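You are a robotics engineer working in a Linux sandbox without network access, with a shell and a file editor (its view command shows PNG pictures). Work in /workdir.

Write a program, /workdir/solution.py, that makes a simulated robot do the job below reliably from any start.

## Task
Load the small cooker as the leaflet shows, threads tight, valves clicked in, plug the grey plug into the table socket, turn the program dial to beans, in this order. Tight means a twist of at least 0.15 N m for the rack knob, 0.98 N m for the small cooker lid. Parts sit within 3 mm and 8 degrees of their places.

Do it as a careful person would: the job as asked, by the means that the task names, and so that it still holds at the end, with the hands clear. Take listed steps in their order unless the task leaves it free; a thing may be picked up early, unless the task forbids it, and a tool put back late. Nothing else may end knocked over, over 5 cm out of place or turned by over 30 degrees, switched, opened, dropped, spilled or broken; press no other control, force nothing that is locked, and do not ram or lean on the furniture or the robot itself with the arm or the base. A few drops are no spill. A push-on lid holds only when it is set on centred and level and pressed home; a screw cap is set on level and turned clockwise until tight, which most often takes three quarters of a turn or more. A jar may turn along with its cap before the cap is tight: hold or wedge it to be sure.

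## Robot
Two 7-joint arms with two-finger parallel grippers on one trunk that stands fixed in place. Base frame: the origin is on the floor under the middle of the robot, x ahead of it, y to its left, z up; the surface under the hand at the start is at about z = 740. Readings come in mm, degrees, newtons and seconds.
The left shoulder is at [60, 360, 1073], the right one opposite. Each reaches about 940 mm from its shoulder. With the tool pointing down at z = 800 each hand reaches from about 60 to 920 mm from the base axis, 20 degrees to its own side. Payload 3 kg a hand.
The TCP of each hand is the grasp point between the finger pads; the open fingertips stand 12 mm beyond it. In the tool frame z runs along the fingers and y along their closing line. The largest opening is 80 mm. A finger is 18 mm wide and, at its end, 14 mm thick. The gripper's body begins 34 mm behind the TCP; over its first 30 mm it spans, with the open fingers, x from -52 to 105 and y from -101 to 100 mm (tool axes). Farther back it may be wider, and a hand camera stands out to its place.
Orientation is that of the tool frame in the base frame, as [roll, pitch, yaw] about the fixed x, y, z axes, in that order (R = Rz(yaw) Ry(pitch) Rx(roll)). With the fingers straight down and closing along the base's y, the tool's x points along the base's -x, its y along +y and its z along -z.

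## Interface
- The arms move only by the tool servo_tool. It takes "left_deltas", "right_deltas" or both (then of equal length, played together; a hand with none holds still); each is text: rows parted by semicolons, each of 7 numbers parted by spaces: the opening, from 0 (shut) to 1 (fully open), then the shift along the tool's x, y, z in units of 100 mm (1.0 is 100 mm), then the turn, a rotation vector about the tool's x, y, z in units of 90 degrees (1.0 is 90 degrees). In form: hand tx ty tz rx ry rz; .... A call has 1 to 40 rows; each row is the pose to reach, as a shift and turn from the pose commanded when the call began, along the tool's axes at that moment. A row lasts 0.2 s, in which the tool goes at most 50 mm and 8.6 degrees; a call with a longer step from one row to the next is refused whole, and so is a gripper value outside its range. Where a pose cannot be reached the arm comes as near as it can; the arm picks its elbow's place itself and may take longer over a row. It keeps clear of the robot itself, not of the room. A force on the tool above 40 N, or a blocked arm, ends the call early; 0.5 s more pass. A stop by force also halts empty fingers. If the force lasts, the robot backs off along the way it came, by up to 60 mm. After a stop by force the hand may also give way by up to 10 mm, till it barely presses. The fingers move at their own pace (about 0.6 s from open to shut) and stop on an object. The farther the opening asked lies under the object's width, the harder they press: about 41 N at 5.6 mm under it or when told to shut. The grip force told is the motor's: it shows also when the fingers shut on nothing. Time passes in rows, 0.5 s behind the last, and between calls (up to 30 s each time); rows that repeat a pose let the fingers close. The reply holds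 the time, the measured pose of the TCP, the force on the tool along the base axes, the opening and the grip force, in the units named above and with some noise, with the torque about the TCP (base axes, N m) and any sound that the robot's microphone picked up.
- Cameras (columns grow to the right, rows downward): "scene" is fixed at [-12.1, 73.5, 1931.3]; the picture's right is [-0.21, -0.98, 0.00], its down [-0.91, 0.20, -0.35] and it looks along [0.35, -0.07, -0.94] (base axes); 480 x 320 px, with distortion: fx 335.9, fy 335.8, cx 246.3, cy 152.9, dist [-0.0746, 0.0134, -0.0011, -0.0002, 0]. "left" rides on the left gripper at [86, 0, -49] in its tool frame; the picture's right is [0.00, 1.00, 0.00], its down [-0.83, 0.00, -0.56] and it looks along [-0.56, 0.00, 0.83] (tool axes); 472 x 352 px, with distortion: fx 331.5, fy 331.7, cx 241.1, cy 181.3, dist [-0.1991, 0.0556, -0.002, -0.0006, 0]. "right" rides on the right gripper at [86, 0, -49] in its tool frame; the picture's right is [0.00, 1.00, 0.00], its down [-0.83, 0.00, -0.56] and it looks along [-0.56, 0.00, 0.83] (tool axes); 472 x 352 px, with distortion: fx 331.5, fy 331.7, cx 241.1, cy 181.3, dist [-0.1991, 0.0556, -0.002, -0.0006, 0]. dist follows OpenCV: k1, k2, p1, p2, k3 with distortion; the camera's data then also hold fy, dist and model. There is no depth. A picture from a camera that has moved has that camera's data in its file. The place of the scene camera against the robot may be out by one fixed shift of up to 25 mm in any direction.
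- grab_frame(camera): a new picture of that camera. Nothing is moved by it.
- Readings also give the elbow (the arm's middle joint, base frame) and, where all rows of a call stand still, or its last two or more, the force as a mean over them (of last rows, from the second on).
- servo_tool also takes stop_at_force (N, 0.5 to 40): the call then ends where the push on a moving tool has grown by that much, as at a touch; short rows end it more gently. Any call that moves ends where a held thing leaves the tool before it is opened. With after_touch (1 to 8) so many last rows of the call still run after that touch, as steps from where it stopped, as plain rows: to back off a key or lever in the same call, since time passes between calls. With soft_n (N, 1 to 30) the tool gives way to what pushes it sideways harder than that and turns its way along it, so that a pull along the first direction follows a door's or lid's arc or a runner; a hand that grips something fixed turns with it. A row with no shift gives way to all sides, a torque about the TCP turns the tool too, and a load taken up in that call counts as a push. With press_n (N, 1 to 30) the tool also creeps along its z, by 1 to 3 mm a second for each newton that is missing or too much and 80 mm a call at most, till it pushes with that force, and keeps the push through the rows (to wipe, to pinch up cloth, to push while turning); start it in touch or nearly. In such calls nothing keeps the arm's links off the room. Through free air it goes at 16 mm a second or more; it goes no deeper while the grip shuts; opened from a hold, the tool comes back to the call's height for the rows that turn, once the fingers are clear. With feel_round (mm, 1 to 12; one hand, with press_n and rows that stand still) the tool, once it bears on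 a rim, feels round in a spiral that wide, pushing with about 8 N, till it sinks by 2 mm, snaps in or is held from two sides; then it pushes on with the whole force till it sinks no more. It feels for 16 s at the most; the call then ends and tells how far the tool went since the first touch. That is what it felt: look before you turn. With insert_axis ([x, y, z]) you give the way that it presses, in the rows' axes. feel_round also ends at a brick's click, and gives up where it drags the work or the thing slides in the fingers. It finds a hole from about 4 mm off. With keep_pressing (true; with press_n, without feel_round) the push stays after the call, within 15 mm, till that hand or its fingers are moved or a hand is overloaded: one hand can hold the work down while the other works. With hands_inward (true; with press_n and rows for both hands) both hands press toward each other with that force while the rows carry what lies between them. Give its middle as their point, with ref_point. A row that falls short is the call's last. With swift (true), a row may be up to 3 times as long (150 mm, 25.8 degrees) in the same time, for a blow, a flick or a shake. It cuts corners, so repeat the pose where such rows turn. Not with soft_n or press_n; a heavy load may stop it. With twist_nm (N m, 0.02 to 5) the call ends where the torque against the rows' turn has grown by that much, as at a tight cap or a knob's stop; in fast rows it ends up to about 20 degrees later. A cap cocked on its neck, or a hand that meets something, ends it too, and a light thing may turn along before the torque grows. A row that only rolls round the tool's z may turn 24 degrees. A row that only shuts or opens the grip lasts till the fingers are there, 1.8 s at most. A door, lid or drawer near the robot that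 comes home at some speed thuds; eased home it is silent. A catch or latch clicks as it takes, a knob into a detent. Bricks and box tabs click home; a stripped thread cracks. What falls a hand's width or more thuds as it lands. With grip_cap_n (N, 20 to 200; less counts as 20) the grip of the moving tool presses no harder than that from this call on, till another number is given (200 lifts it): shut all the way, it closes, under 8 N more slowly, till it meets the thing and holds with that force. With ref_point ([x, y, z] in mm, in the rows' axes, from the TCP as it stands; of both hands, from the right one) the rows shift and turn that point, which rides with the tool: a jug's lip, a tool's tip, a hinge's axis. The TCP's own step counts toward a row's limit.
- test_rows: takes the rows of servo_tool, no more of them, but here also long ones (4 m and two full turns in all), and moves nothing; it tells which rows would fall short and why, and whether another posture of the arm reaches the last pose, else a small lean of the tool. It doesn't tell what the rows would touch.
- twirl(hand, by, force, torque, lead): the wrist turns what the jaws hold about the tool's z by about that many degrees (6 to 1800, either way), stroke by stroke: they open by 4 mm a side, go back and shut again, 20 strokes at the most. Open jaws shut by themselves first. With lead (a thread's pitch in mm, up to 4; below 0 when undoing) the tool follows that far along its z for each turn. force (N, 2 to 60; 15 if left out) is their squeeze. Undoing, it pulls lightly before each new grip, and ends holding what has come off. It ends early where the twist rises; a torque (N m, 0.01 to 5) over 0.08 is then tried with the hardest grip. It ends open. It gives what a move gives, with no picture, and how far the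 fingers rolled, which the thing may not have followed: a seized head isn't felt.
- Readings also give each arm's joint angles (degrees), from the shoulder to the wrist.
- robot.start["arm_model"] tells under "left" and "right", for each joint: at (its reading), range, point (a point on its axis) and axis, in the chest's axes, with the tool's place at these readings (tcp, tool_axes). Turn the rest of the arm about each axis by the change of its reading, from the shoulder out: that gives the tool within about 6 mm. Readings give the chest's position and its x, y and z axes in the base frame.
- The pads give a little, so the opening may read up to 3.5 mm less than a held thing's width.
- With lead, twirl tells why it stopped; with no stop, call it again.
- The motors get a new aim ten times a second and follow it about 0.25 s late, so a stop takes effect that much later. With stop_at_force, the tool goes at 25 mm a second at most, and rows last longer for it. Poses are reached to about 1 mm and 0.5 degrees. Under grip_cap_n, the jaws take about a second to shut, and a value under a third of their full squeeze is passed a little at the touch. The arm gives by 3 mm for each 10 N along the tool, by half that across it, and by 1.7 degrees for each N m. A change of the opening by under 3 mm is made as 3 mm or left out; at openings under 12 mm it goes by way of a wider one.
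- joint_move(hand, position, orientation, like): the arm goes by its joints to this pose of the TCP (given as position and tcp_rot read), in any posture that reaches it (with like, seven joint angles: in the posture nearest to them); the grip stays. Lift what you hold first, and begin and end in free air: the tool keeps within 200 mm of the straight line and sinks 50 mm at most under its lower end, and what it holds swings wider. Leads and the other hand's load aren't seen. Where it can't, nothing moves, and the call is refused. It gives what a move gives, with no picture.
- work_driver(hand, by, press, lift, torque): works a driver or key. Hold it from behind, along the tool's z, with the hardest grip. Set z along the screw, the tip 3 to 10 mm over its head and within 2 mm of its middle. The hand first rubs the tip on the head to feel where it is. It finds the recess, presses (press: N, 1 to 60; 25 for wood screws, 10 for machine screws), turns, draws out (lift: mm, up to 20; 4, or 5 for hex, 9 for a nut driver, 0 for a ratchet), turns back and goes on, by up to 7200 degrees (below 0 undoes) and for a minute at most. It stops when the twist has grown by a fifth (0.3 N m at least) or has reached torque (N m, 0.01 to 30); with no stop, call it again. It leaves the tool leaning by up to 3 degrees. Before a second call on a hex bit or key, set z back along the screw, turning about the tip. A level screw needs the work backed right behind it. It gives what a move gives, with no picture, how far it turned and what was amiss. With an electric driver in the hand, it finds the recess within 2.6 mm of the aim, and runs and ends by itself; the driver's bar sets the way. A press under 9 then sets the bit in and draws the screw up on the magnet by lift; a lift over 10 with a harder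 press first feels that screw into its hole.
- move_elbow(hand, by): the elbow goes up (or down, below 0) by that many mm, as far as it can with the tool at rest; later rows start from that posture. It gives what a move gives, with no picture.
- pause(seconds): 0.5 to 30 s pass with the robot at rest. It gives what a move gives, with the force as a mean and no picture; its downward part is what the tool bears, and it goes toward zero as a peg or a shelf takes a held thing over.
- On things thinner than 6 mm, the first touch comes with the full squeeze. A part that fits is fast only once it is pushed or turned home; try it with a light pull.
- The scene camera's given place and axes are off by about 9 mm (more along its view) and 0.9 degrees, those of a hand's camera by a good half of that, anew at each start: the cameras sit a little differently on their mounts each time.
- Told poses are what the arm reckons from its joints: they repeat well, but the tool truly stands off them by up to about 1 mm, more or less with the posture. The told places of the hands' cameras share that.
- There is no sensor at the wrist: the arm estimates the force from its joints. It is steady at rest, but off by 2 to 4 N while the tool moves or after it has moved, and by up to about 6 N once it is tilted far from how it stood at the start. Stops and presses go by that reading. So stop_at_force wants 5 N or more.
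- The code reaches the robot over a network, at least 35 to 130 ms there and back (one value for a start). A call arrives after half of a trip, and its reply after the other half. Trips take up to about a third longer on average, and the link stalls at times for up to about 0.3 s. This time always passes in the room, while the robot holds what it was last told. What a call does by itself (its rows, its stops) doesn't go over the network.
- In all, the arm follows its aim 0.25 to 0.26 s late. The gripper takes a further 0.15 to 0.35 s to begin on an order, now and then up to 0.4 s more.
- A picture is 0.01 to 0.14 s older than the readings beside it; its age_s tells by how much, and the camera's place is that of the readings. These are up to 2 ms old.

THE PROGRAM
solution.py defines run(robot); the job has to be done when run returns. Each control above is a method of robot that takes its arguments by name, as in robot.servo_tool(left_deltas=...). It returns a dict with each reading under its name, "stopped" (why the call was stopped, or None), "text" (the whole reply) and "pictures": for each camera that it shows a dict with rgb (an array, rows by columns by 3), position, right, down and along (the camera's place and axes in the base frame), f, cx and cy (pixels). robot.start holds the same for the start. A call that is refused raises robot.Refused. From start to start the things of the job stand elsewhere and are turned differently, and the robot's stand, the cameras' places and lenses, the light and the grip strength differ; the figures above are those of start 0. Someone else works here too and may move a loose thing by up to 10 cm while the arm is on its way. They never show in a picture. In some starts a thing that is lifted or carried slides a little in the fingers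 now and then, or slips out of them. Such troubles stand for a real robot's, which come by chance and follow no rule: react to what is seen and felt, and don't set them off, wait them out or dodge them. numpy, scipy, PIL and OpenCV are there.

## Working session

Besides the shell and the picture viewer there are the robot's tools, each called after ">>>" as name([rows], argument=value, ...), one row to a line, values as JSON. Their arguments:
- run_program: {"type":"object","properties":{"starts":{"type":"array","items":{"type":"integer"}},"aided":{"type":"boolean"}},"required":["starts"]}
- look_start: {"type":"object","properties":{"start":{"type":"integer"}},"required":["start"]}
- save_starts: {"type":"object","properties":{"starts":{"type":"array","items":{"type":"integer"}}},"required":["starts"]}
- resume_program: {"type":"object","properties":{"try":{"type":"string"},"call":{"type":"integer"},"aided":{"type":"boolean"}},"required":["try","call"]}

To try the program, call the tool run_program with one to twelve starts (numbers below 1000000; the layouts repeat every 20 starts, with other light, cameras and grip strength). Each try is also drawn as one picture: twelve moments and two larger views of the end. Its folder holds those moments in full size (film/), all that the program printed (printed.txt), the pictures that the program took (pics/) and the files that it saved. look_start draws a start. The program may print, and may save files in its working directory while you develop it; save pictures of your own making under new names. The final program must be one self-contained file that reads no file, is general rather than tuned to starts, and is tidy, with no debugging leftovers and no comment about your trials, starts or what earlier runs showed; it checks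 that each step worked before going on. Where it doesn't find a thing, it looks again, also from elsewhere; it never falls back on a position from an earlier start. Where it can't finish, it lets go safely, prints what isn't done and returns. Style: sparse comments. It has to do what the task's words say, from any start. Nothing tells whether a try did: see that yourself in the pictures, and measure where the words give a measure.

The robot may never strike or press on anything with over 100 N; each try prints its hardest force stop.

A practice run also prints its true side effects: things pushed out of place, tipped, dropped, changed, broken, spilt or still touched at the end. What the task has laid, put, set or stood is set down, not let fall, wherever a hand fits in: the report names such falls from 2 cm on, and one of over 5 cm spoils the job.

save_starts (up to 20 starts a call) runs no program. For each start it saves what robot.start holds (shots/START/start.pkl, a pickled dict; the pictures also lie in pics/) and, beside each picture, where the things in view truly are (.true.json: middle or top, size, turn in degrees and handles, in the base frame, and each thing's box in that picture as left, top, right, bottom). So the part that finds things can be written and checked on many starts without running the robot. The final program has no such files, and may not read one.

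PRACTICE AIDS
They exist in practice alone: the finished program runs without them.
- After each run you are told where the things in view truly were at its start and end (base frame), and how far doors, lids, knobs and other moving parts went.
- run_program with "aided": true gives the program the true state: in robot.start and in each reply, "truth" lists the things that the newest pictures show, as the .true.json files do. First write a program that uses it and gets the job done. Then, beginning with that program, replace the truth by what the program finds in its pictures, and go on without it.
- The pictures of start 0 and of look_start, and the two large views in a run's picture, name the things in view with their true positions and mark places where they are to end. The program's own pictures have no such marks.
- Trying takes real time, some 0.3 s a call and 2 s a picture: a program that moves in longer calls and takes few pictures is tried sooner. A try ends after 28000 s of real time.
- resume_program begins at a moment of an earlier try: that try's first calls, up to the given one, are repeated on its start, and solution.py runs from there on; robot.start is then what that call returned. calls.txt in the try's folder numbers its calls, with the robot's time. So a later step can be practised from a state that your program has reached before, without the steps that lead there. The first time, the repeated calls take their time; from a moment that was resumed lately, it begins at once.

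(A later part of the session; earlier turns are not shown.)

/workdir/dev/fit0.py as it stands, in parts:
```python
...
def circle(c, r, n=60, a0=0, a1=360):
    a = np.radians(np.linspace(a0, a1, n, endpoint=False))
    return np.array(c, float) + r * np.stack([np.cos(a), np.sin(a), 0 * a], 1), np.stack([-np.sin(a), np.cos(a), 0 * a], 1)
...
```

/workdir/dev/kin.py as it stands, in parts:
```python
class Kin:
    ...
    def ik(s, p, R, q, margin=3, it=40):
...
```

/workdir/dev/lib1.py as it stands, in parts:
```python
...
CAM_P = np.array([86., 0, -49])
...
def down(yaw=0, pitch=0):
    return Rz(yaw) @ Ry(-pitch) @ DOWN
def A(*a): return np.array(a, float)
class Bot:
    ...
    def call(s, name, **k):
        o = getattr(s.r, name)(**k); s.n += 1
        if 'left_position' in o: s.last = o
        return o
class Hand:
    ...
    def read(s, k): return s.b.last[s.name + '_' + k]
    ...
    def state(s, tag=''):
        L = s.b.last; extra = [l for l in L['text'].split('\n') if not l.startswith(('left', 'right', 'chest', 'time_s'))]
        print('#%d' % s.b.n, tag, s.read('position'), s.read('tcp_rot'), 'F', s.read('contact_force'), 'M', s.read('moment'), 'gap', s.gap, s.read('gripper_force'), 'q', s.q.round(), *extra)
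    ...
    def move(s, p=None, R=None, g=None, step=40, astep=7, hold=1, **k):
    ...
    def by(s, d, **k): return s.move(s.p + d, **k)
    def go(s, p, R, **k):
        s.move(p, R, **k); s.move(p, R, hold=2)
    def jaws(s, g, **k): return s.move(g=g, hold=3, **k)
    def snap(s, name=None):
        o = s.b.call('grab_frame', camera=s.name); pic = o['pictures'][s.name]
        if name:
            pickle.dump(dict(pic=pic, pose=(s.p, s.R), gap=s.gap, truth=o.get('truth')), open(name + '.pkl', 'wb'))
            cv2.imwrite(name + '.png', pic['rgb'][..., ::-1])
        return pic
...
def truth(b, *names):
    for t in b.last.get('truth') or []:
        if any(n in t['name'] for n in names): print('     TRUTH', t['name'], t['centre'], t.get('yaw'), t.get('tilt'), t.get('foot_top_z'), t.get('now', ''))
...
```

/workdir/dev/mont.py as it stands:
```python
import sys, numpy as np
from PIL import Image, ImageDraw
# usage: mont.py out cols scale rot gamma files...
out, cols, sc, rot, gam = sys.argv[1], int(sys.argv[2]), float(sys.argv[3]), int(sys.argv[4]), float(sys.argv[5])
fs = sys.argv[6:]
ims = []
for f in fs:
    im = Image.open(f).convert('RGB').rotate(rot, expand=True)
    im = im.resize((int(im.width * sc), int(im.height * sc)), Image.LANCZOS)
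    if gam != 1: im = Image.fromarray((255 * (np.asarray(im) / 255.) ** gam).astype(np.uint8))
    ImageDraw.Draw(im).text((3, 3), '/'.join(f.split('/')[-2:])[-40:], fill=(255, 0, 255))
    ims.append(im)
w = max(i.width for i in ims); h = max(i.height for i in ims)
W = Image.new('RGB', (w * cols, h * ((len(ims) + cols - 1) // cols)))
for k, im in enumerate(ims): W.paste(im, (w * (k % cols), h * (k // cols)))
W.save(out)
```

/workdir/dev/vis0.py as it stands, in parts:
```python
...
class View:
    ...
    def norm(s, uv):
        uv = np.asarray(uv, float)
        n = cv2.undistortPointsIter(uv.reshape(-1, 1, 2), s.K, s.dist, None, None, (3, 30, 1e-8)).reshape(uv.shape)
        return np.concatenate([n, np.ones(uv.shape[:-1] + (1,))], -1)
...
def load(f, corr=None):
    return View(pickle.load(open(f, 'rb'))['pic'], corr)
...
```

View /workdir/pics/a.png

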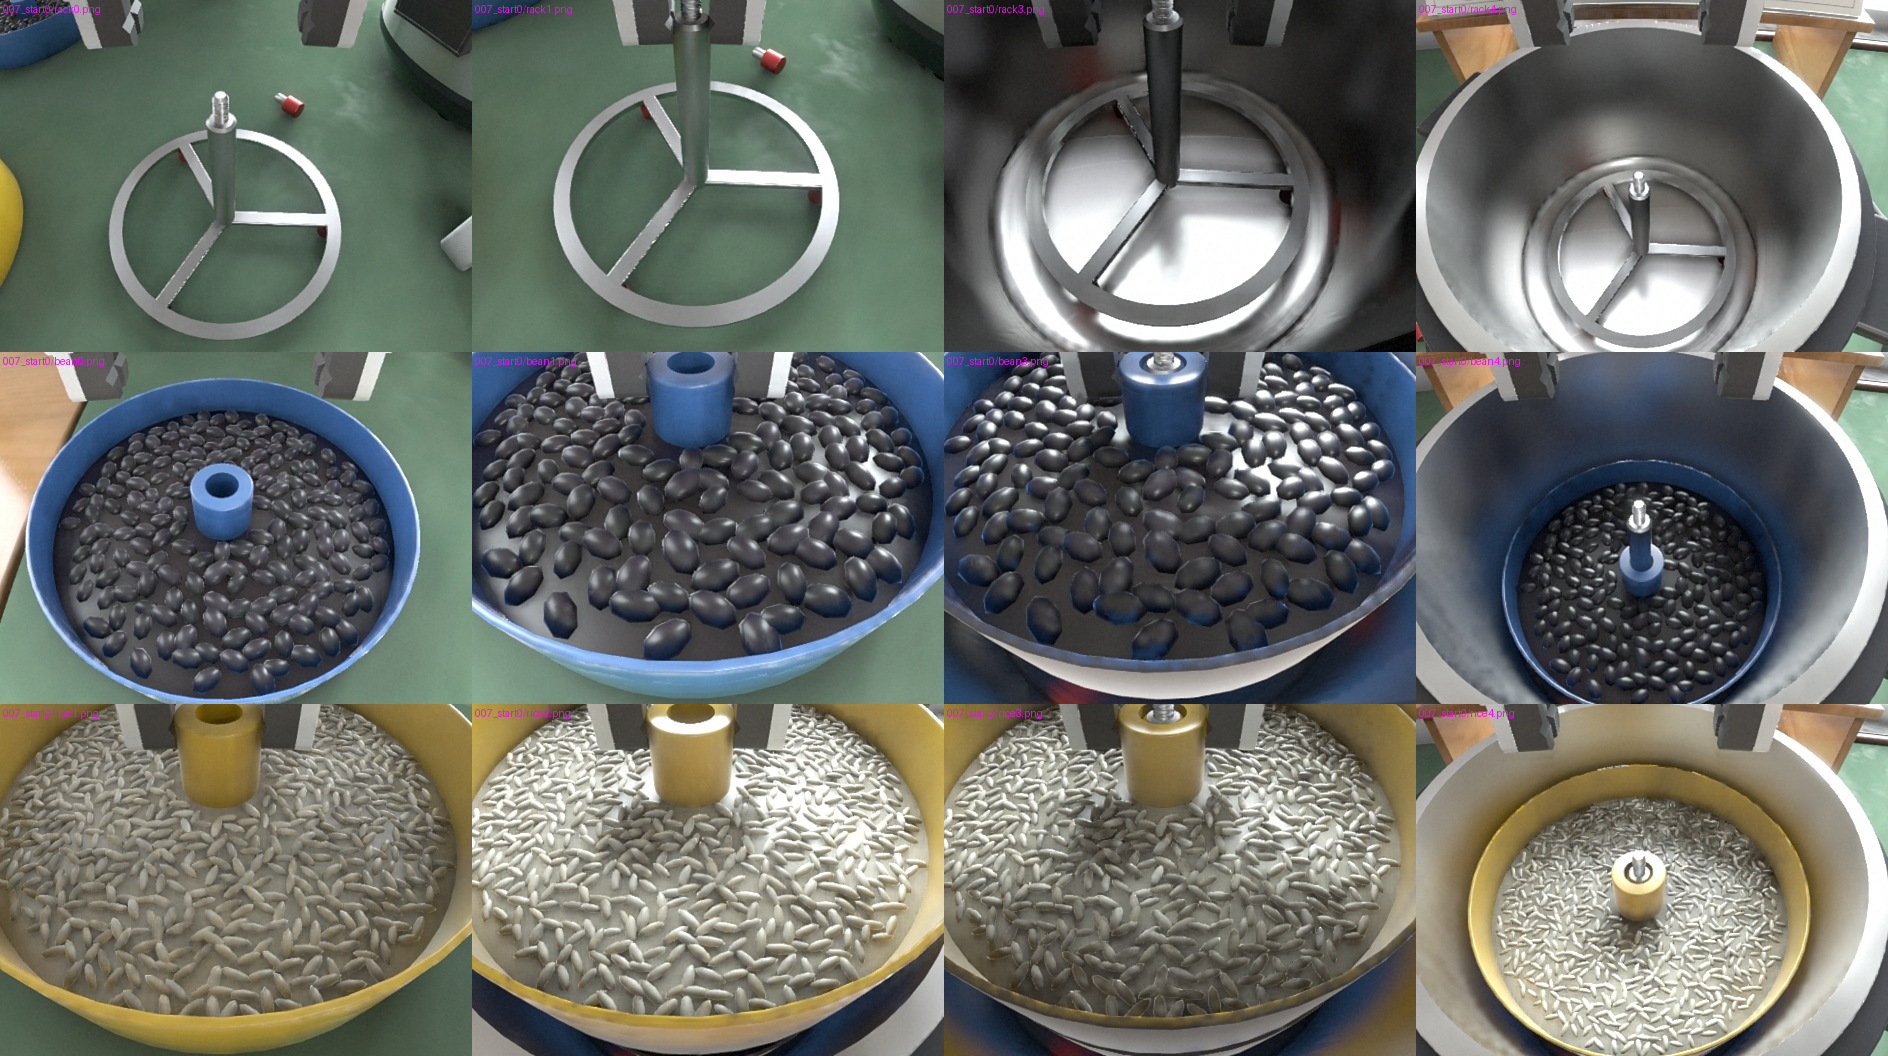

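```bash
cd /workdir
python3 - <<'EOF'
import pickle
st=pickle.load(open('/workdir/shots/0/start.pkl','rb'))
open('/workdir/dev/kin2.py','w').write(open('/workdir/dev/kin.py').read()+'MODEL=%r\n'%st['arm_model']+'''
KIN={h:Kin(MODEL[h],A(0,0,1073.1),np.eye(3)) for h in MODEL}
def best_q(h,poses,n=60):
    k=KIN[h]; rng=np.random.default_rng(0)
    q=np.vstack([[0,0,0,120,0,60,0],rng.uniform(k.lo,k.hi,(n,7))]); cost=np.zeros(len(q)); Q=[]
    for p,R in poses:
        q,e=k.ik(np.array(p,float),R,q); Q.append(q); m=np.minimum(q-k.lo,k.hi-q)
        cost+=(e>1)*1e4+(100/(m+3)).sum(1)+abs(q[:,2])*.1+abs(q[:,4])*.05
    i=cost.argmin(); print('   plan',cost[i].round(),[a[i].round() for a in Q]); return Q[0][i]
def jump(H,*poses):
    q=best_q(H.name,poses); p,R=poses[0]
    H.b.call('joint_move',hand=H.name,position=[float(v) for v in p],orientation=Rot.from_matrix(R).as_euler('xyz',degrees=True).tolist(),like=q.tolist()); H.state('jump')
''')
EOF
cat > dev/e6.py <<'EOF'
def run(robot):
    b = Bot(robot); L = Hand(b, 'left'); R = Hand(b, 'right')
    Rg = down(-20); P = A(299, 43, 740)
    L.by([0,0,80])
    jump(L,(P+[-10,0,280],Rg),(P+[0,0,15],Rg),(C+[0,0,920],down(0)))
    L.move(P + [-10, 0, 90], Rg, g=50); L.snap('knob0')
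    L.move(P + [0, 0, 40], Rg); L.move(P + [0, 0, 16], Rg, step=5, stop_at_force=8); L.state('down'); L.jaws(0); L.state('shut'); L.snap('knob1')
    L.by([-10, 0, 30]); L.by([0, 0, 200])
    L.go(C + [-1, 0, 940], down(0)) if L.move(C+[0,0,985],down(0)) else 0; L.snap('knob2'); truth(b, 'rack')
    L.move(C + [-1, 0, 910], down(0), step=2, stop_at_force=6); L.state('in'); L.snap('knob3'); truth(b, 'rack')
    for i in range(2):
        o=b.call('twirl', hand='left', by=1200, force=20, torque=0.25, lead=1); L.state('twirl'); L.snap('knob%d'%(4+i)); truth(b, 'rack','rice pan')
        if 'tight' in o['text'] or 'twist' in o['text']: break
    L.grip=L.gap/80
    L.by([0,0,100],g=80); L.snap('knob6'); L.move([400,330,1100])
    P = A(335, -296, 821); Rg = down(126)
    jump(R,(P+[0,0,200],Rg),(P,Rg),(C+[0,0,1050],Rg),(C+[0,0,1000],down(80)))
    R.go(P+[0,0,80],Rg,g=60); R.snap('lid0'); R.go(P+[0,0,3],Rg,step=20); R.jaws(0); R.state('shut'); R.snap('lid1')
    R.by([0,0,240],step=30); R.state('lift'); truth(b,'lid')
    off=A(-10,-7,0)
    R.go(C+off+[0,0,1064],Rg); R.snap('lid2'); truth(b,'lid')
    R.move(C+off+[0,0,990],Rg,step=4,stop_at_force=8); R.state('on'); R.snap('lid3'); truth(b,'lid')
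EOF
cat dev/lib1.py dev/kin2.py dev/e6.py > solution.py; tail -2 runs/007_start0/calls.txt
```

```text
83 139.3 s servo_tool
84 139.4 s grab_frame
```

>>> resume_program(try="007_start0", call=84, aided=true)

```text
start 0: the program ran to its end; ended at 193 s after 37 calls; force stops 0; side effects: mini lid is still touched; picture: runs/008_start0/film.png
truly, at the start (base frame, mm): small inner pot middle [577.0, 296.0, 810.0], turned -80.0 degrees; pan rack middle [324.0, 284.0, 796.0], turned -93.0 degrees; bean pan middle [578.0, 517.0, 761.0], turned -3.0 degrees; rice pan middle [304.0, 503.0, 761.0], turned -37.0 degrees; drip cup middle [307.0, 119.0, 761.0], turned -65.0 degrees; rice spoon middle [429.0, -496.0, 747.0], turned -98.0 degrees; rack knob middle [299.0, 43.0, 751.0], turned -166.0 degrees; small cooker lid middle [345.0, -289.0, 786.0], turned -54.0 degrees; steam valve middle [242.0, 111.0, 752.0], turned 151.0 degrees; grey plug middle [585.0, -394.0, 752.0], turned -90.0 degrees; table socket middle [692.0, -394.0, 787.0], turned -90.0 degrees; program dial middle [363.0, 26.0, 827.0], turned to 0.0 degrees (shut 0.0, open 210.0); leaflet middle [778.0, 26.0, 1033.0], turned -90.0 degrees; small cooker middle [488.0, 24.0, 832.0], turned -90.0 degrees; small cooker cord middle [577.0, -224.0, 748.0]
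truly, at the end (base frame, mm): small inner pot middle [490.0, 28.0, 870.0], turned -80.0 degrees; pan rack middle [489.0, 26.0, 859.0], turned -93.0 degrees; bean pan middle [489.0, 25.0, 840.0], turned 0.0 degrees; rice pan middle [489.0, 26.0, 882.0], turned -36.0 degrees; drip cup middle [307.0, 119.0, 761.0], turned -65.0 degrees; rice spoon middle [429.0, -496.0, 747.0], turned -98.0 degrees; rack knob middle [299.0, 43.0, 751.0], turned -166.0 degrees; small cooker lid middle [490.0, 26.0, 972.0], turned -54.0 degrees; steam valve middle [242.0, 111.0, 752.0], turned 151.0 degrees; float valve middle [430.0, 234.0, 747.0], turned -134.0 degrees; table socket middle [692.0, -394.0, 787.0], turned -90.0 degrees; program dial middle [363.0, 26.0, 827.0], turned to 4.7 degrees (shut 0.0, open 210.0); small cooker middle [488.0, 24.0, 832.0], turned -90.0 degrees; leaflet middle [778.0, 26.0, 1033.0], turned -90.0 degrees; pin block middle [270.0, -9.0, 748.0], turned -90.0 degrees; small cooker cord middle [577.0, -224.0, 748.0]
truly, parts that move: program dial turns from 0 (shut) to 210 (open) degrees: 0 at the start, 0 to 5.1 on the way, 4.7 at the end
0 0 [740.0, 762.0] 
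#15 in [488.9, 25.1, 927.2] [179.6, 0.1, -180.0] F [0.3, 2.0, 1.6] M [-0.11, -0.05, 0.03] gap 0.0 29.6 q [ 37.  11.   1. 128.  -1.  42.  39.] stopped in row 8 (left hand): the force on the tool changed by as much as was asked; the commanded pose now lies on the row's line, as far along as the tool got
     TRUTH pan rack [489.0, 26.0, 859.0] -93.0 0 [803.0, 915.0] 
     TRUTH rack knob [299.0, 43.0, 751.0] -166.0 0 [740.0, 762.0] 
#17 twirl [488.9, 25.1, 927.2] [179.7, 0.1, 180.0] F [0.7, 2.0, 1.2] M [-0.12, -0.02, 0.02] gap 0.0 30.0 q [ 37.  11.   1. 128.  -1.  42.  39.] fingers rolled: 0.0 strokes: 0 stopped: the jaws are shut, and hold nothing
     TRUTH pan rack [489.0, 26.0, 859.0] -93.0 0 [803.0, 915.0] 
     TRUTH rice pan [489.0, 26.0, 882.0] -36.0 0 [861.0, 903.0] 
     TRUTH rack knob [299.0, 43.0, 751.0] -166.0 0 [740.0, 762.0] 
#19 twirl [488.9, 25.1, 927.2] [179.7, 0.1, 180.0] F [0.6, 2.0, 1.1] M [-0.12, -0.03, 0.03] gap 0.0 29.6 q [ 37.  11.   1. 128.  -1.  42.  39.] fingers rolled: 0.0 strokes: 0 stopped: the jaws are shut, and hold nothing
     TRUTH pan rack [489.0, 26.0, 859.0] -93.0 0 [803.0, 915.0] 
     TRUTH rice pan [489.0, 26.0, 882.0] -36.0 0 [861.0, 903.0] 
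     TRUTH rack knob [299.0, 43.0, 751.0] -166.0 0 [740.0, 762.0] 
   plan 86.0 [array([  19.,  -48.,   -6.,  168.,   -6.,   61., -108.]), array([ 82., -18., -88., 171., -63.,  21., -71.]), array([108.,  17., -71., 113.,  18.,  62., -97.]), array([109.,  28., -73., 116.,  32.,  60., -60.])]
#24 jump [335.0, -295.8, 1020.7] [179.9, -0.1, -53.8] F [-1.1, -1.3, 0.6] M [0.19, 0.06, -0.02] gap 80.0 0.1 q [  20.  -48.   -7.  168.   -6.   61. -108.]
#30 shut [334.8, -295.9, 824.1] [-180.0, 0.0, -54.0] F [0.0, -0.5, -0.7] M [0.03, 0.22, 0.01] gap 17.6 40.7 q [ 69. -11. -71. 174. -46.  14. -82.]
#32 lift [335.2, -296.7, 1063.7] [179.9, 0.0, -54.0] F [-0.1, -1.2, -9.2] M [0.08, 0.25, -0.04] gap 17.6 41.2 q [ 52. -61. -34. 161. -30.  77. -85.]
     TRUTH small cooker lid [345.0, -290.0, 1026.0] -54.0 0 [979.0, 1073.0] 
     TRUTH small cooker lid [490.0, 26.0, 1027.0] -54.0 0 [980.0, 1073.0] 
#36 on [479.9, 19.7, 1009.9] [-179.7, 0.0, -53.9] F [-1.1, -0.2, -4.2] M [0.11, 0.01, -0.17] gap 17.6 41.3 q [ 79.   8. -38. 120.   6.  54. -88.] stopped in row 16 (right hand): the force on the tool changed by as much as was asked; the commanded pose now lies on the row's line, as far along as the tool got
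     TRUTH small cooker lid [490.0, 26.0, 972.0] -54.0 0 [926.0, 1018.0]
```

```bash
cd /workdir; r=$(ls -d runs/* | tail -1); echo $r; cut -c1-430 $r/printed.txt | head -24; python3 dev/mont.py pics/a.png 4 1 180 0.8 $r/knob?.png $r/lid?.png
```

```text
runs/008_start0
   plan 29.0 [array([ 53., -24.,   2., 151.,   1.,  52.,  34.]), array([ 52.,  21.,   0., 153.,  -1.,   5.,  34.]), array([ 41.,  12.,  -3., 128.,   1.,  40.,  37.])]
#2 jump [288.9, 42.7, 1020.2] [-179.7, 0.1, 160.2] F [0.8, -0.5, 0.5] M [0.24, 0.1, -0.03] gap 49.6 0.1 q [ 52. -24.   3. 151.   2.  52.  33.]
#6 down [297.1, 42.9, 779.0] [-180.0, 0.9, 160.0] F [-6.3, 3.0, 0.1] M [-0.21, -0.28, -0.11] gap 49.6 0.0 q [ 51.  16.   1. 155.  -6.   8.  38.] stopped in row 3 (left hand): the force on the tool changed by as much as was asked; the commanded pose now lies on the row's line, as far along as the tool got
#7 shut [296.8, 42.8, 779.2] [179.8, 0.4, 160.2] F [-6.4, 2.6, 1.1] M [-0.25, -0.37, -0.1] gap 0.0 29.4 q [ 50.  16.   2. 155.  -6.   8.  38.]
     TRUTH pan rack [489.0, 26.0, 859.0] -93.0 0 [803.0, 915.0] 
     TRUTH rack knob [299.0, 43.0, 751.0] -166.0 0 [740.0, 762.0] 
#15 in [488.9, 25.1, 927.2] [179.6, 0.1, -180.0] F [0.3, 2.0, 1.6] M [-0.11, -0.05, 0.03] gap 0.0 29.6 q [ 37.  11.   1. 128.  -1.  42.  39.] stopped in row 8 (left hand): the force on the tool changed by as much as was asked; the commanded pose now lies on the row's line, as far along as the tool got
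     TRUTH pan rack [489.0, 26.0, 859.0] -93.0 0 [803.0, 915.0] 
     TRUTH rack knob [299.0, 43.0, 751.0] -166.0 0 [740.0, 762.0] 
#17 twirl [488.9, 25.1, 927.2] [179.7, 0.1, 180.0] F [0.7, 2.0, 1.2] M [-0.12, -0.02, 0.02] gap 0.0 30.0 q [ 37.  11.   1. 128.  -1.  42.  39.] fingers rolled: 0.0 strokes: 0 stopped: the jaws are shut, and hold nothing
     TRUTH pan rack [489.0, 26.0, 859.0] -93.0 0 [803.0, 915.0] 
     TRUTH rice pan [489.0, 26.0, 882.0] -36.0 0 [861.0, 903.0] 
     TRUTH rack knob [299.0, 43.0, 751.0] -166.0 0 [740.0, 762.0] 
#19 twirl [488.9, 25.1, 927.2] [179.7, 0.1, 180.0] F [0.6, 2.0, 1.1] M [-0.12, -0.03, 0.03] gap 0.0 29.6 q [ 37.  11.   1. 128.  -1.  42.  39.] fingers rolled: 0.0 strokes: 0 stopped: the jaws are shut, and hold nothing
     TRUTH pan rack [489.0, 26.0, 859.0] -93.0 0 [803.0, 915.0] 
     TRUTH rice pan [489.0, 26.0, 882.0] -36.0 0 [861.0, 903.0] 
     TRUTH rack knob [299.0, 43.0, 751.0] -166.0 0 [740.0, 762.0] 
   plan 86.0 [array([  19.,  -48.,   -6.,  168.,   -6.,   61., -108.]), array([ 82., -18., -88., 171., -63.,  21., -71.]), array([108.,  17., -71., 113.,  18.,  62., -97.]), array([109.,  28., -73., 116.,  32.,  60., -60.])]
#24 jump [335.0, -295.8, 1020.7] [179.9, -0.1, -53.8] F [-1.1, -1.3, 0.6] M [0.19, 0.06, -0.02] gap 80.0 0.1 q [  20.  -48.   -7.  168.   -6.   61. -108.]
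#30 shut [334.8, -295.9, 824.1] [-180.0, 0.0, -54.0] F [0.0, -0.5, -0.7] M [0.03, 0.22, 0.01] gap 17.6 40.7 q [ 69. -11. -71. 174. -46.  14. -82.]
#32 lift [335.2, -296.7, 1063.7] [179.9, 0.0, -54.0] F [-0.1, -1.2, -9.2] M [0.08, 0.25, -0.04] gap 17.6 41.2 q [ 52. -61. -34. 161. -30.  77. -85.]
     TRUTH small cooker lid [345.0, -290.0, 1026.0] -54.0 0 [979.0, 1073.0] 
     TRUTH small cooker lid [490.0, 26.0, 1027.0] -54.0 0 [980.0, 1073.0] 
#36 on [479.9, 19.7, 1009.9] [-179.7, 0.0, -53.9] F [-1.1, -0.2, -4.2] M [0.11, 0.01, -0.17] gap 17.6 41.3 q [ 79.   8. -38. 120.   6.  54. -88.] stopped in row 16 (right hand): the force on the tool changed by as much as was asked; the commanded pose now lies on the row's line, as far along as the tool got
```

View /workdir/pics/a.png

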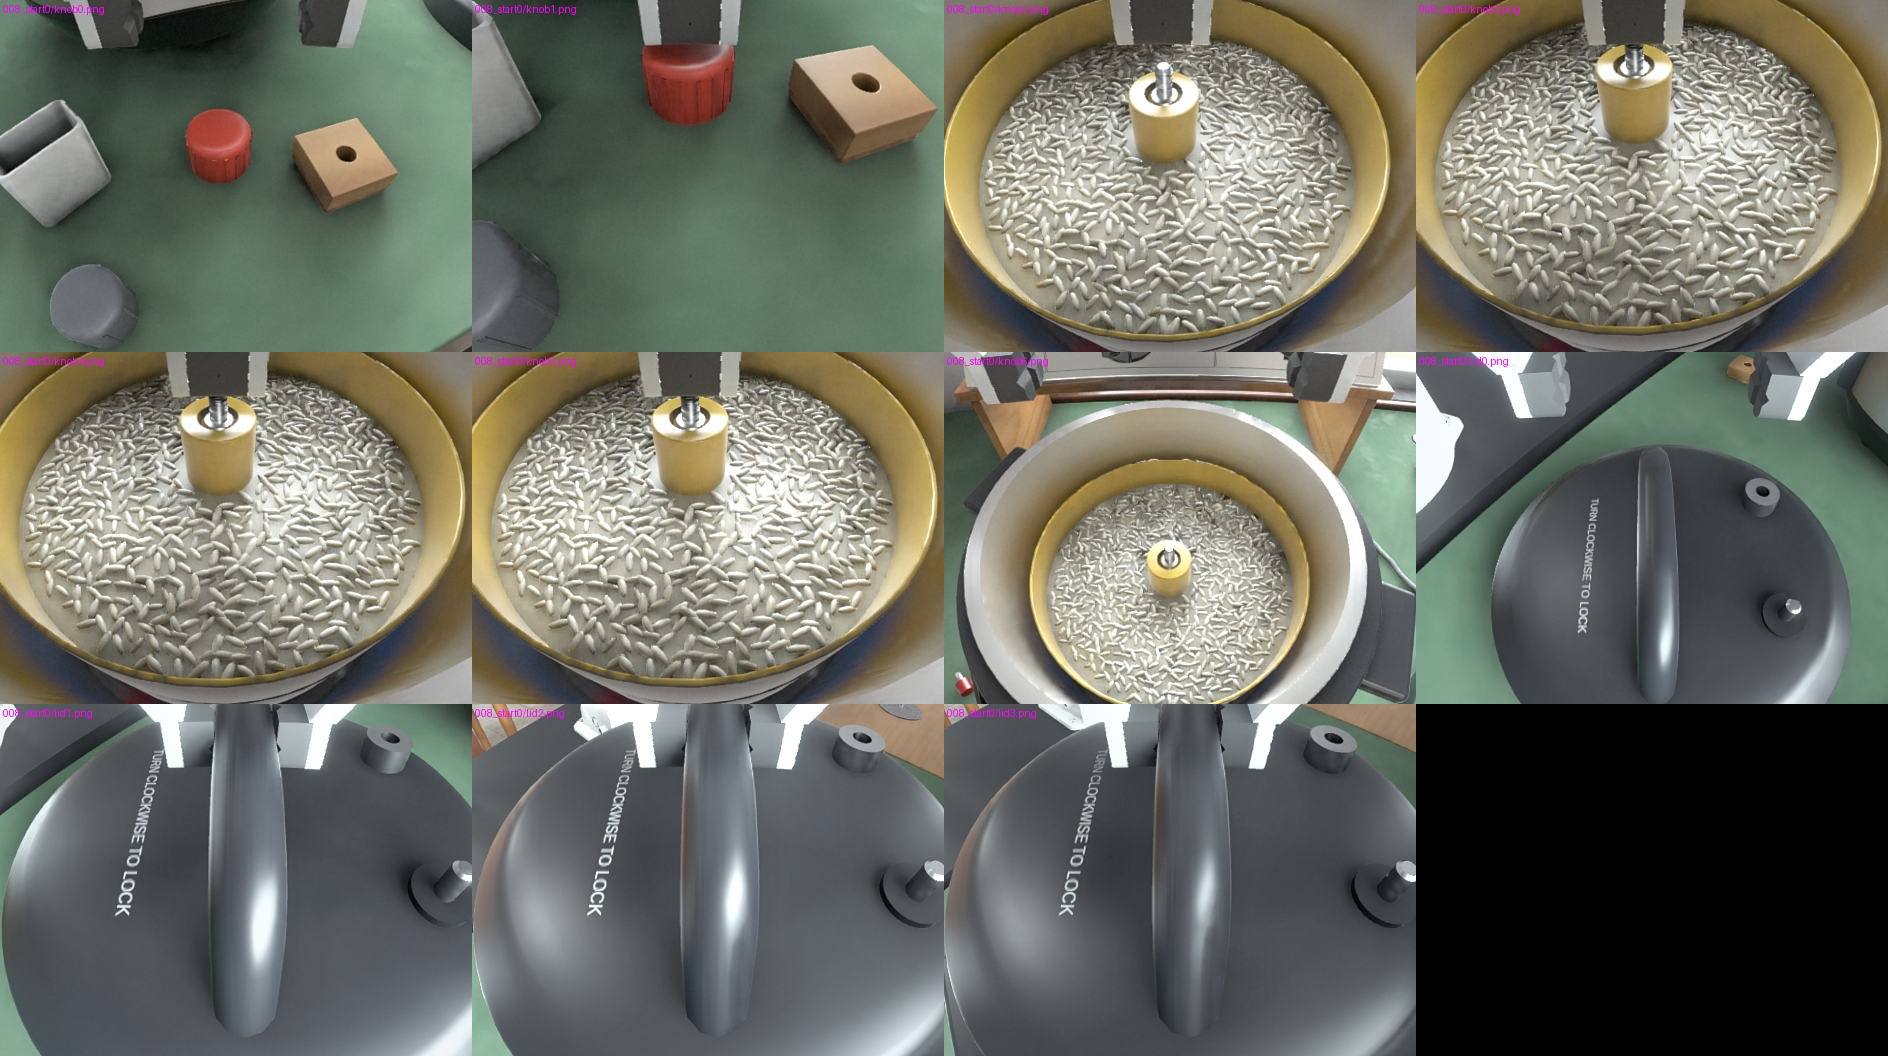

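```bash
cd /workdir
cat > dev/crop.py <<'EOF'
import sys, cv2, numpy as np
# crop.py out gamma file,cx,cy,half ... ; coordinates in the 180-rotated picture (1x); grid labelled in those coordinates
out=sys.argv[1]; gam=float(sys.argv[2]); L=[]
for a in sys.argv[3:]:
    f,cx,cy,h=a.split(','); cx,cy,h=int(cx),int(cy),int(h); im=cv2.imread(f)[::-1,::-1]
    S=600; sc=S/(2*h)
    M=np.array([[sc,0,-(cx-h)*sc],[0,sc,-(cy-h)*sc]]); c=cv2.warpAffine(im,M,(S,S),flags=cv2.INTER_CUBIC); c=(255*(c/255.)**gam).astype(np.uint8)
    st=10 if h<=60 else 20
    for x in range((cx-h)//st*st+st,cx+h,st):
        X=int((x-cx+h)*sc); cv2.putText(c,str(x),(X-12,12),0,.38,(0,255,255),1)
        for y in range((cy-h)//st*st+st,cy+h,st): cv2.circle(c,(X,int((y-cy+h)*sc)),1,(0,255,255),-1)
    for y in range((cy-h)//st*st+st,cy+h,st): cv2.putText(c,str(y),(0,int((y-cy+h)*sc)+4),0,.38,(0,255,255),1)
    L.append(c)
while len(L)%3: L.append(L[0]*0)
cv2.imwrite(out,np.vstack([np.hstack(L[i:i+3]) for i in range(0,len(L),3)]))
EOF
r=runs/004_start0; python3 dev/crop.py pics/a.png 0.55 $r/dial_a.png,238,195,50 $r/small_b.png,175,40,40 $r/cooker_a.png,215,318,45 runs/006_start0/pot5.png,150,280,70 $r/cooker_b.png,272,168,40 $r/plug_top.png,238,215,50
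```

```text
(no output)
```

View /workdir/pics/a.png

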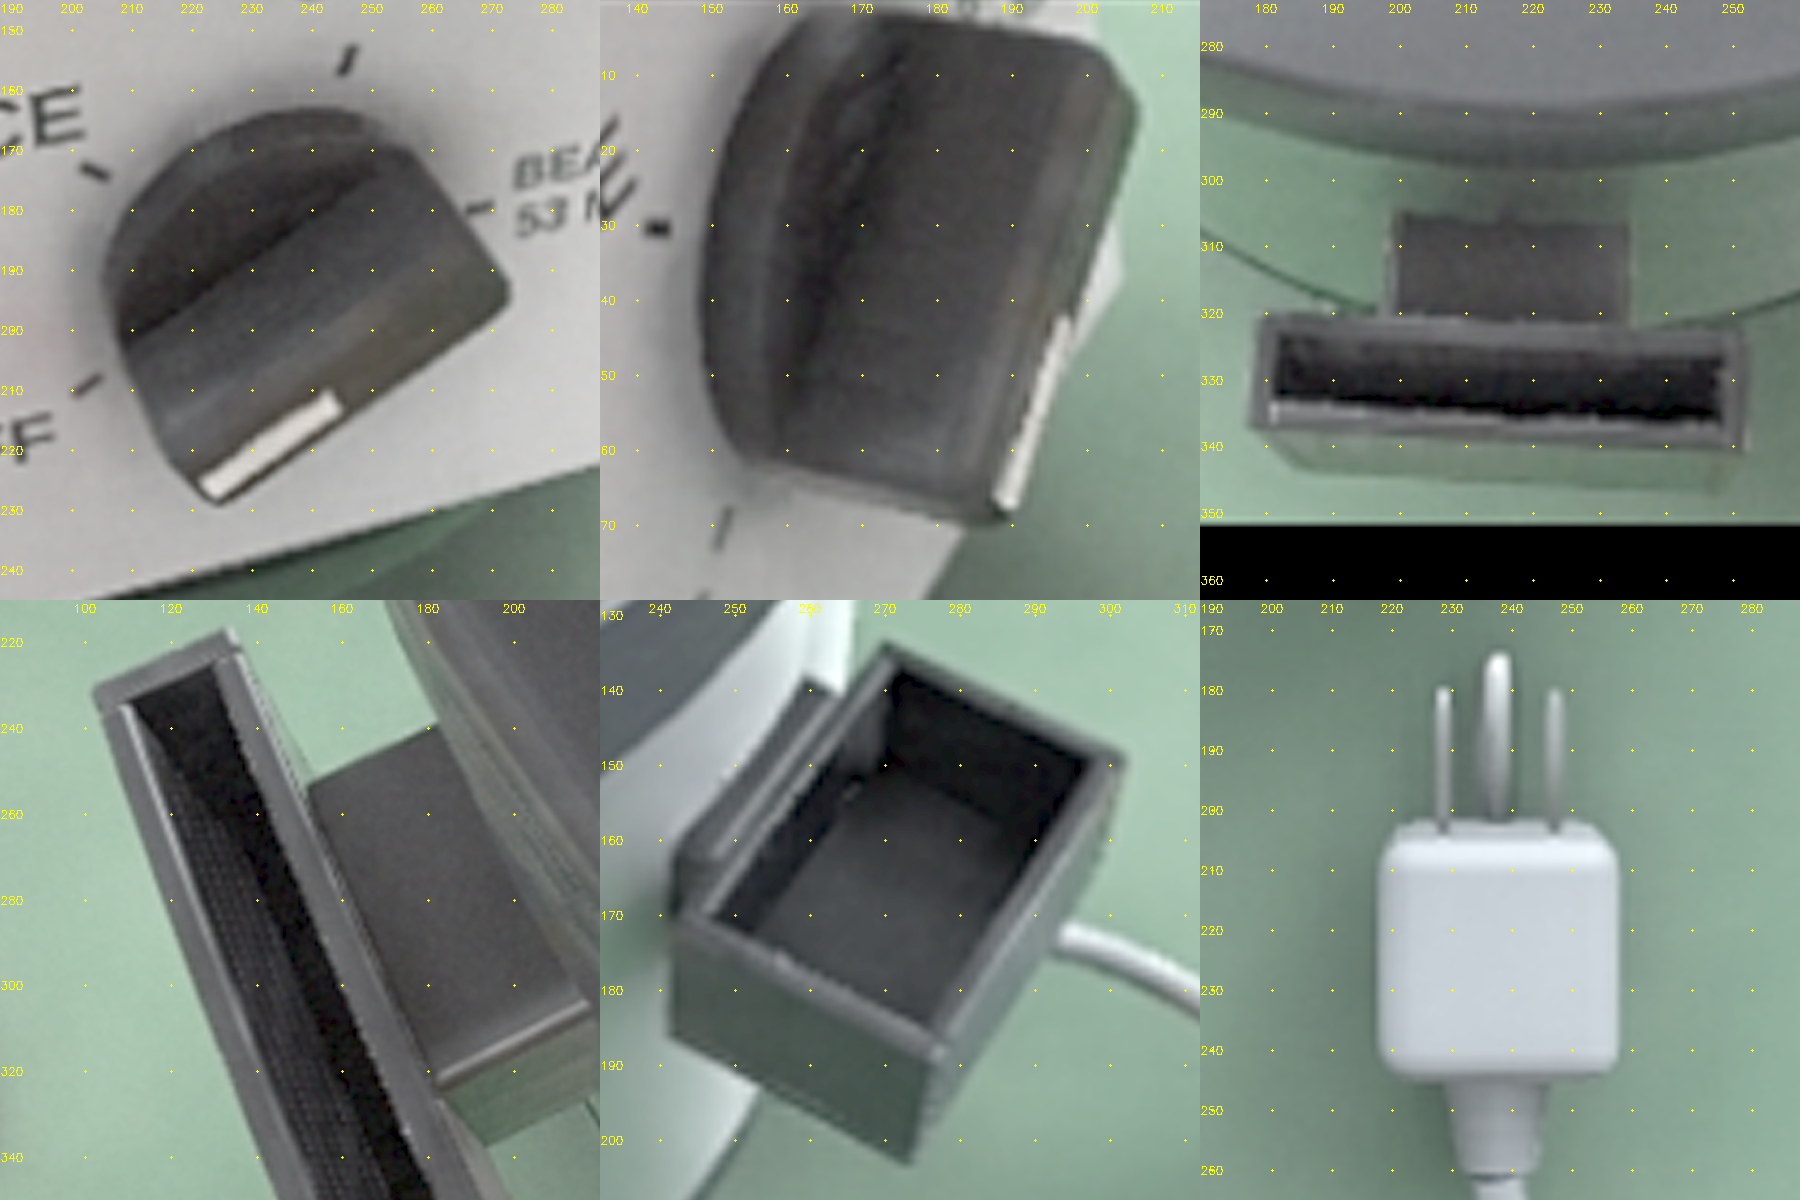

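```bash
cd /workdir; sed -n 1,8p runs/006_start0/calls.txt; grep joint_move -B1 runs/008_start0/calls.txt; cat > dev/e7.py <<'EOF'
def both(b, L, R, tl, tr):
    rows = {}; n = 1
    for H, (p, Rm) in ((L, tl), (R, tr)):
        d = H.R.T @ (p - H.p); w = Rot.from_matrix(H.R.T @ Rm).as_rotvec(degrees=True)
        rows[H.name] = d, w; n = max(n, np.ceil(np.linalg.norm(d) / 110), np.ceil(np.linalg.norm(w) / 18))
    fs = [(1 - np.cos(np.pi * (i + 1) / (n + 1))) / 2 * .5 + .5 * (i + 1) / (n + 1) for i in range(int(n) + 1)] + [1, 1]
    b.call('servo_tool', swift=True, **{h + '_deltas': ';'.join(' '.join('%.5f' % v for v in [1, *(d * f / 100), *(w * f / 90)]) for f in fs) for h, (d, w) in rows.items()})
    for H, (p, Rm) in ((L, tl), (R, tr)):
        if np.linalg.norm(H.p - p) > 3 or b.last['stopped']: H.state('short %s' % p)
def vp(t, d, yaw, pitch):
    R = down(yaw, pitch); return np.array(t, float) - R @ A(-.5627, 0, .8266) * d - R @ CAM_P, R
def run(robot):
    b = Bot(robot); L = Hand(b, 'left'); R = Hand(b, 'right'); T = {}
    def upd():
        for t in b.last.get('truth') or []: T[t['name']] = np.array(t['centre'])
    upd()
    C = T['small cooker'] * [1, 1, 0] + [2, 2, 0]
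    def step(nl, tl, nr, tr):
        both(b, L, R, tl, tr)
        if nl: L.snap('L_' + nl); upd()
        if nr: R.snap('R_' + nr); upd()
    step('over', vp([540, 280, 740], 600, 0, -30), 'over', vp([540, -320, 740], 600, 0, -30))
    step('ck1', vp(C + [-50, 0, 925], 300, 0, -34), 'spoon', vp(T['rice spoon'], 380, 0, -25))
    step('ck2', vp(C + [-20, 30, 925], 280, -70, -10), 'plug', vp(T['grey plug'] + [20, 0, 0], 260, 0, -5))
    step('ck3', vp(C + [-40, 0, 925], 280, 35, -5), 'sock', vp(T['table socket'] + [-30, 0, -10], 200, 0, 22))
    step('dial', vp(C + [-120, 0, 850], 230, 0, 15), None, vp(T['table socket'] + [-30, 0, -10], 350, 0, 0))
    step('small1', vp(C + [-190, 0, 740], 410, 0, -34), 'lid', vp(T['small cooker lid'] + [30, 0, 0], 330, 0, -20))
    step('small2', vp(C + [-150, 270, 740], 410, 0, -34), 'lid2', vp(T['small cooker lid'] + [0, 0, 0], 300, 50, -20))
    step('pot', vp(T['small inner pot'] + [0, 0, 70], 260, 0, -10), 'ck1', vp(C + [-50, 0, 925], 300, 0, -34))
    step('bean', vp(T['bean pan'], 300, 0, -10), 'ck2', vp(C + [20, -40, 925], 280, 100, -10))
    step('rice', vp(T['rice pan'] + [30, 0, 0], 330, 0, -20), 'ck3', vp(C + [-40, 0, 925], 280, -30, -5))
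    step(None, vp(T['rice pan'] + [130, 0, 0], 380, 0, -20), 'leaf', vp(T['leaflet'], 380, 0, 21))
    pickle.dump(T, open('T.pkl', 'wb'))
EOF
cat dev/lib1.py dev/e7.py > solution.py
```

```text
1 2.4 s servo_tool
2 4.0 s pause
3 5.0 s servo_tool
4 6.7 s pause
5 8.9 s joint_move
6 10.8 s joint_move
7 12.4 s servo_tool
8 13.6 s servo_tool
4 6.7 s pause
5 8.9 s joint_move
6 10.8 s joint_move
--
85 140.7 s servo_tool
86 144.9 s joint_move
--
107 170.4 s servo_tool
108 173.7 s joint_move
```

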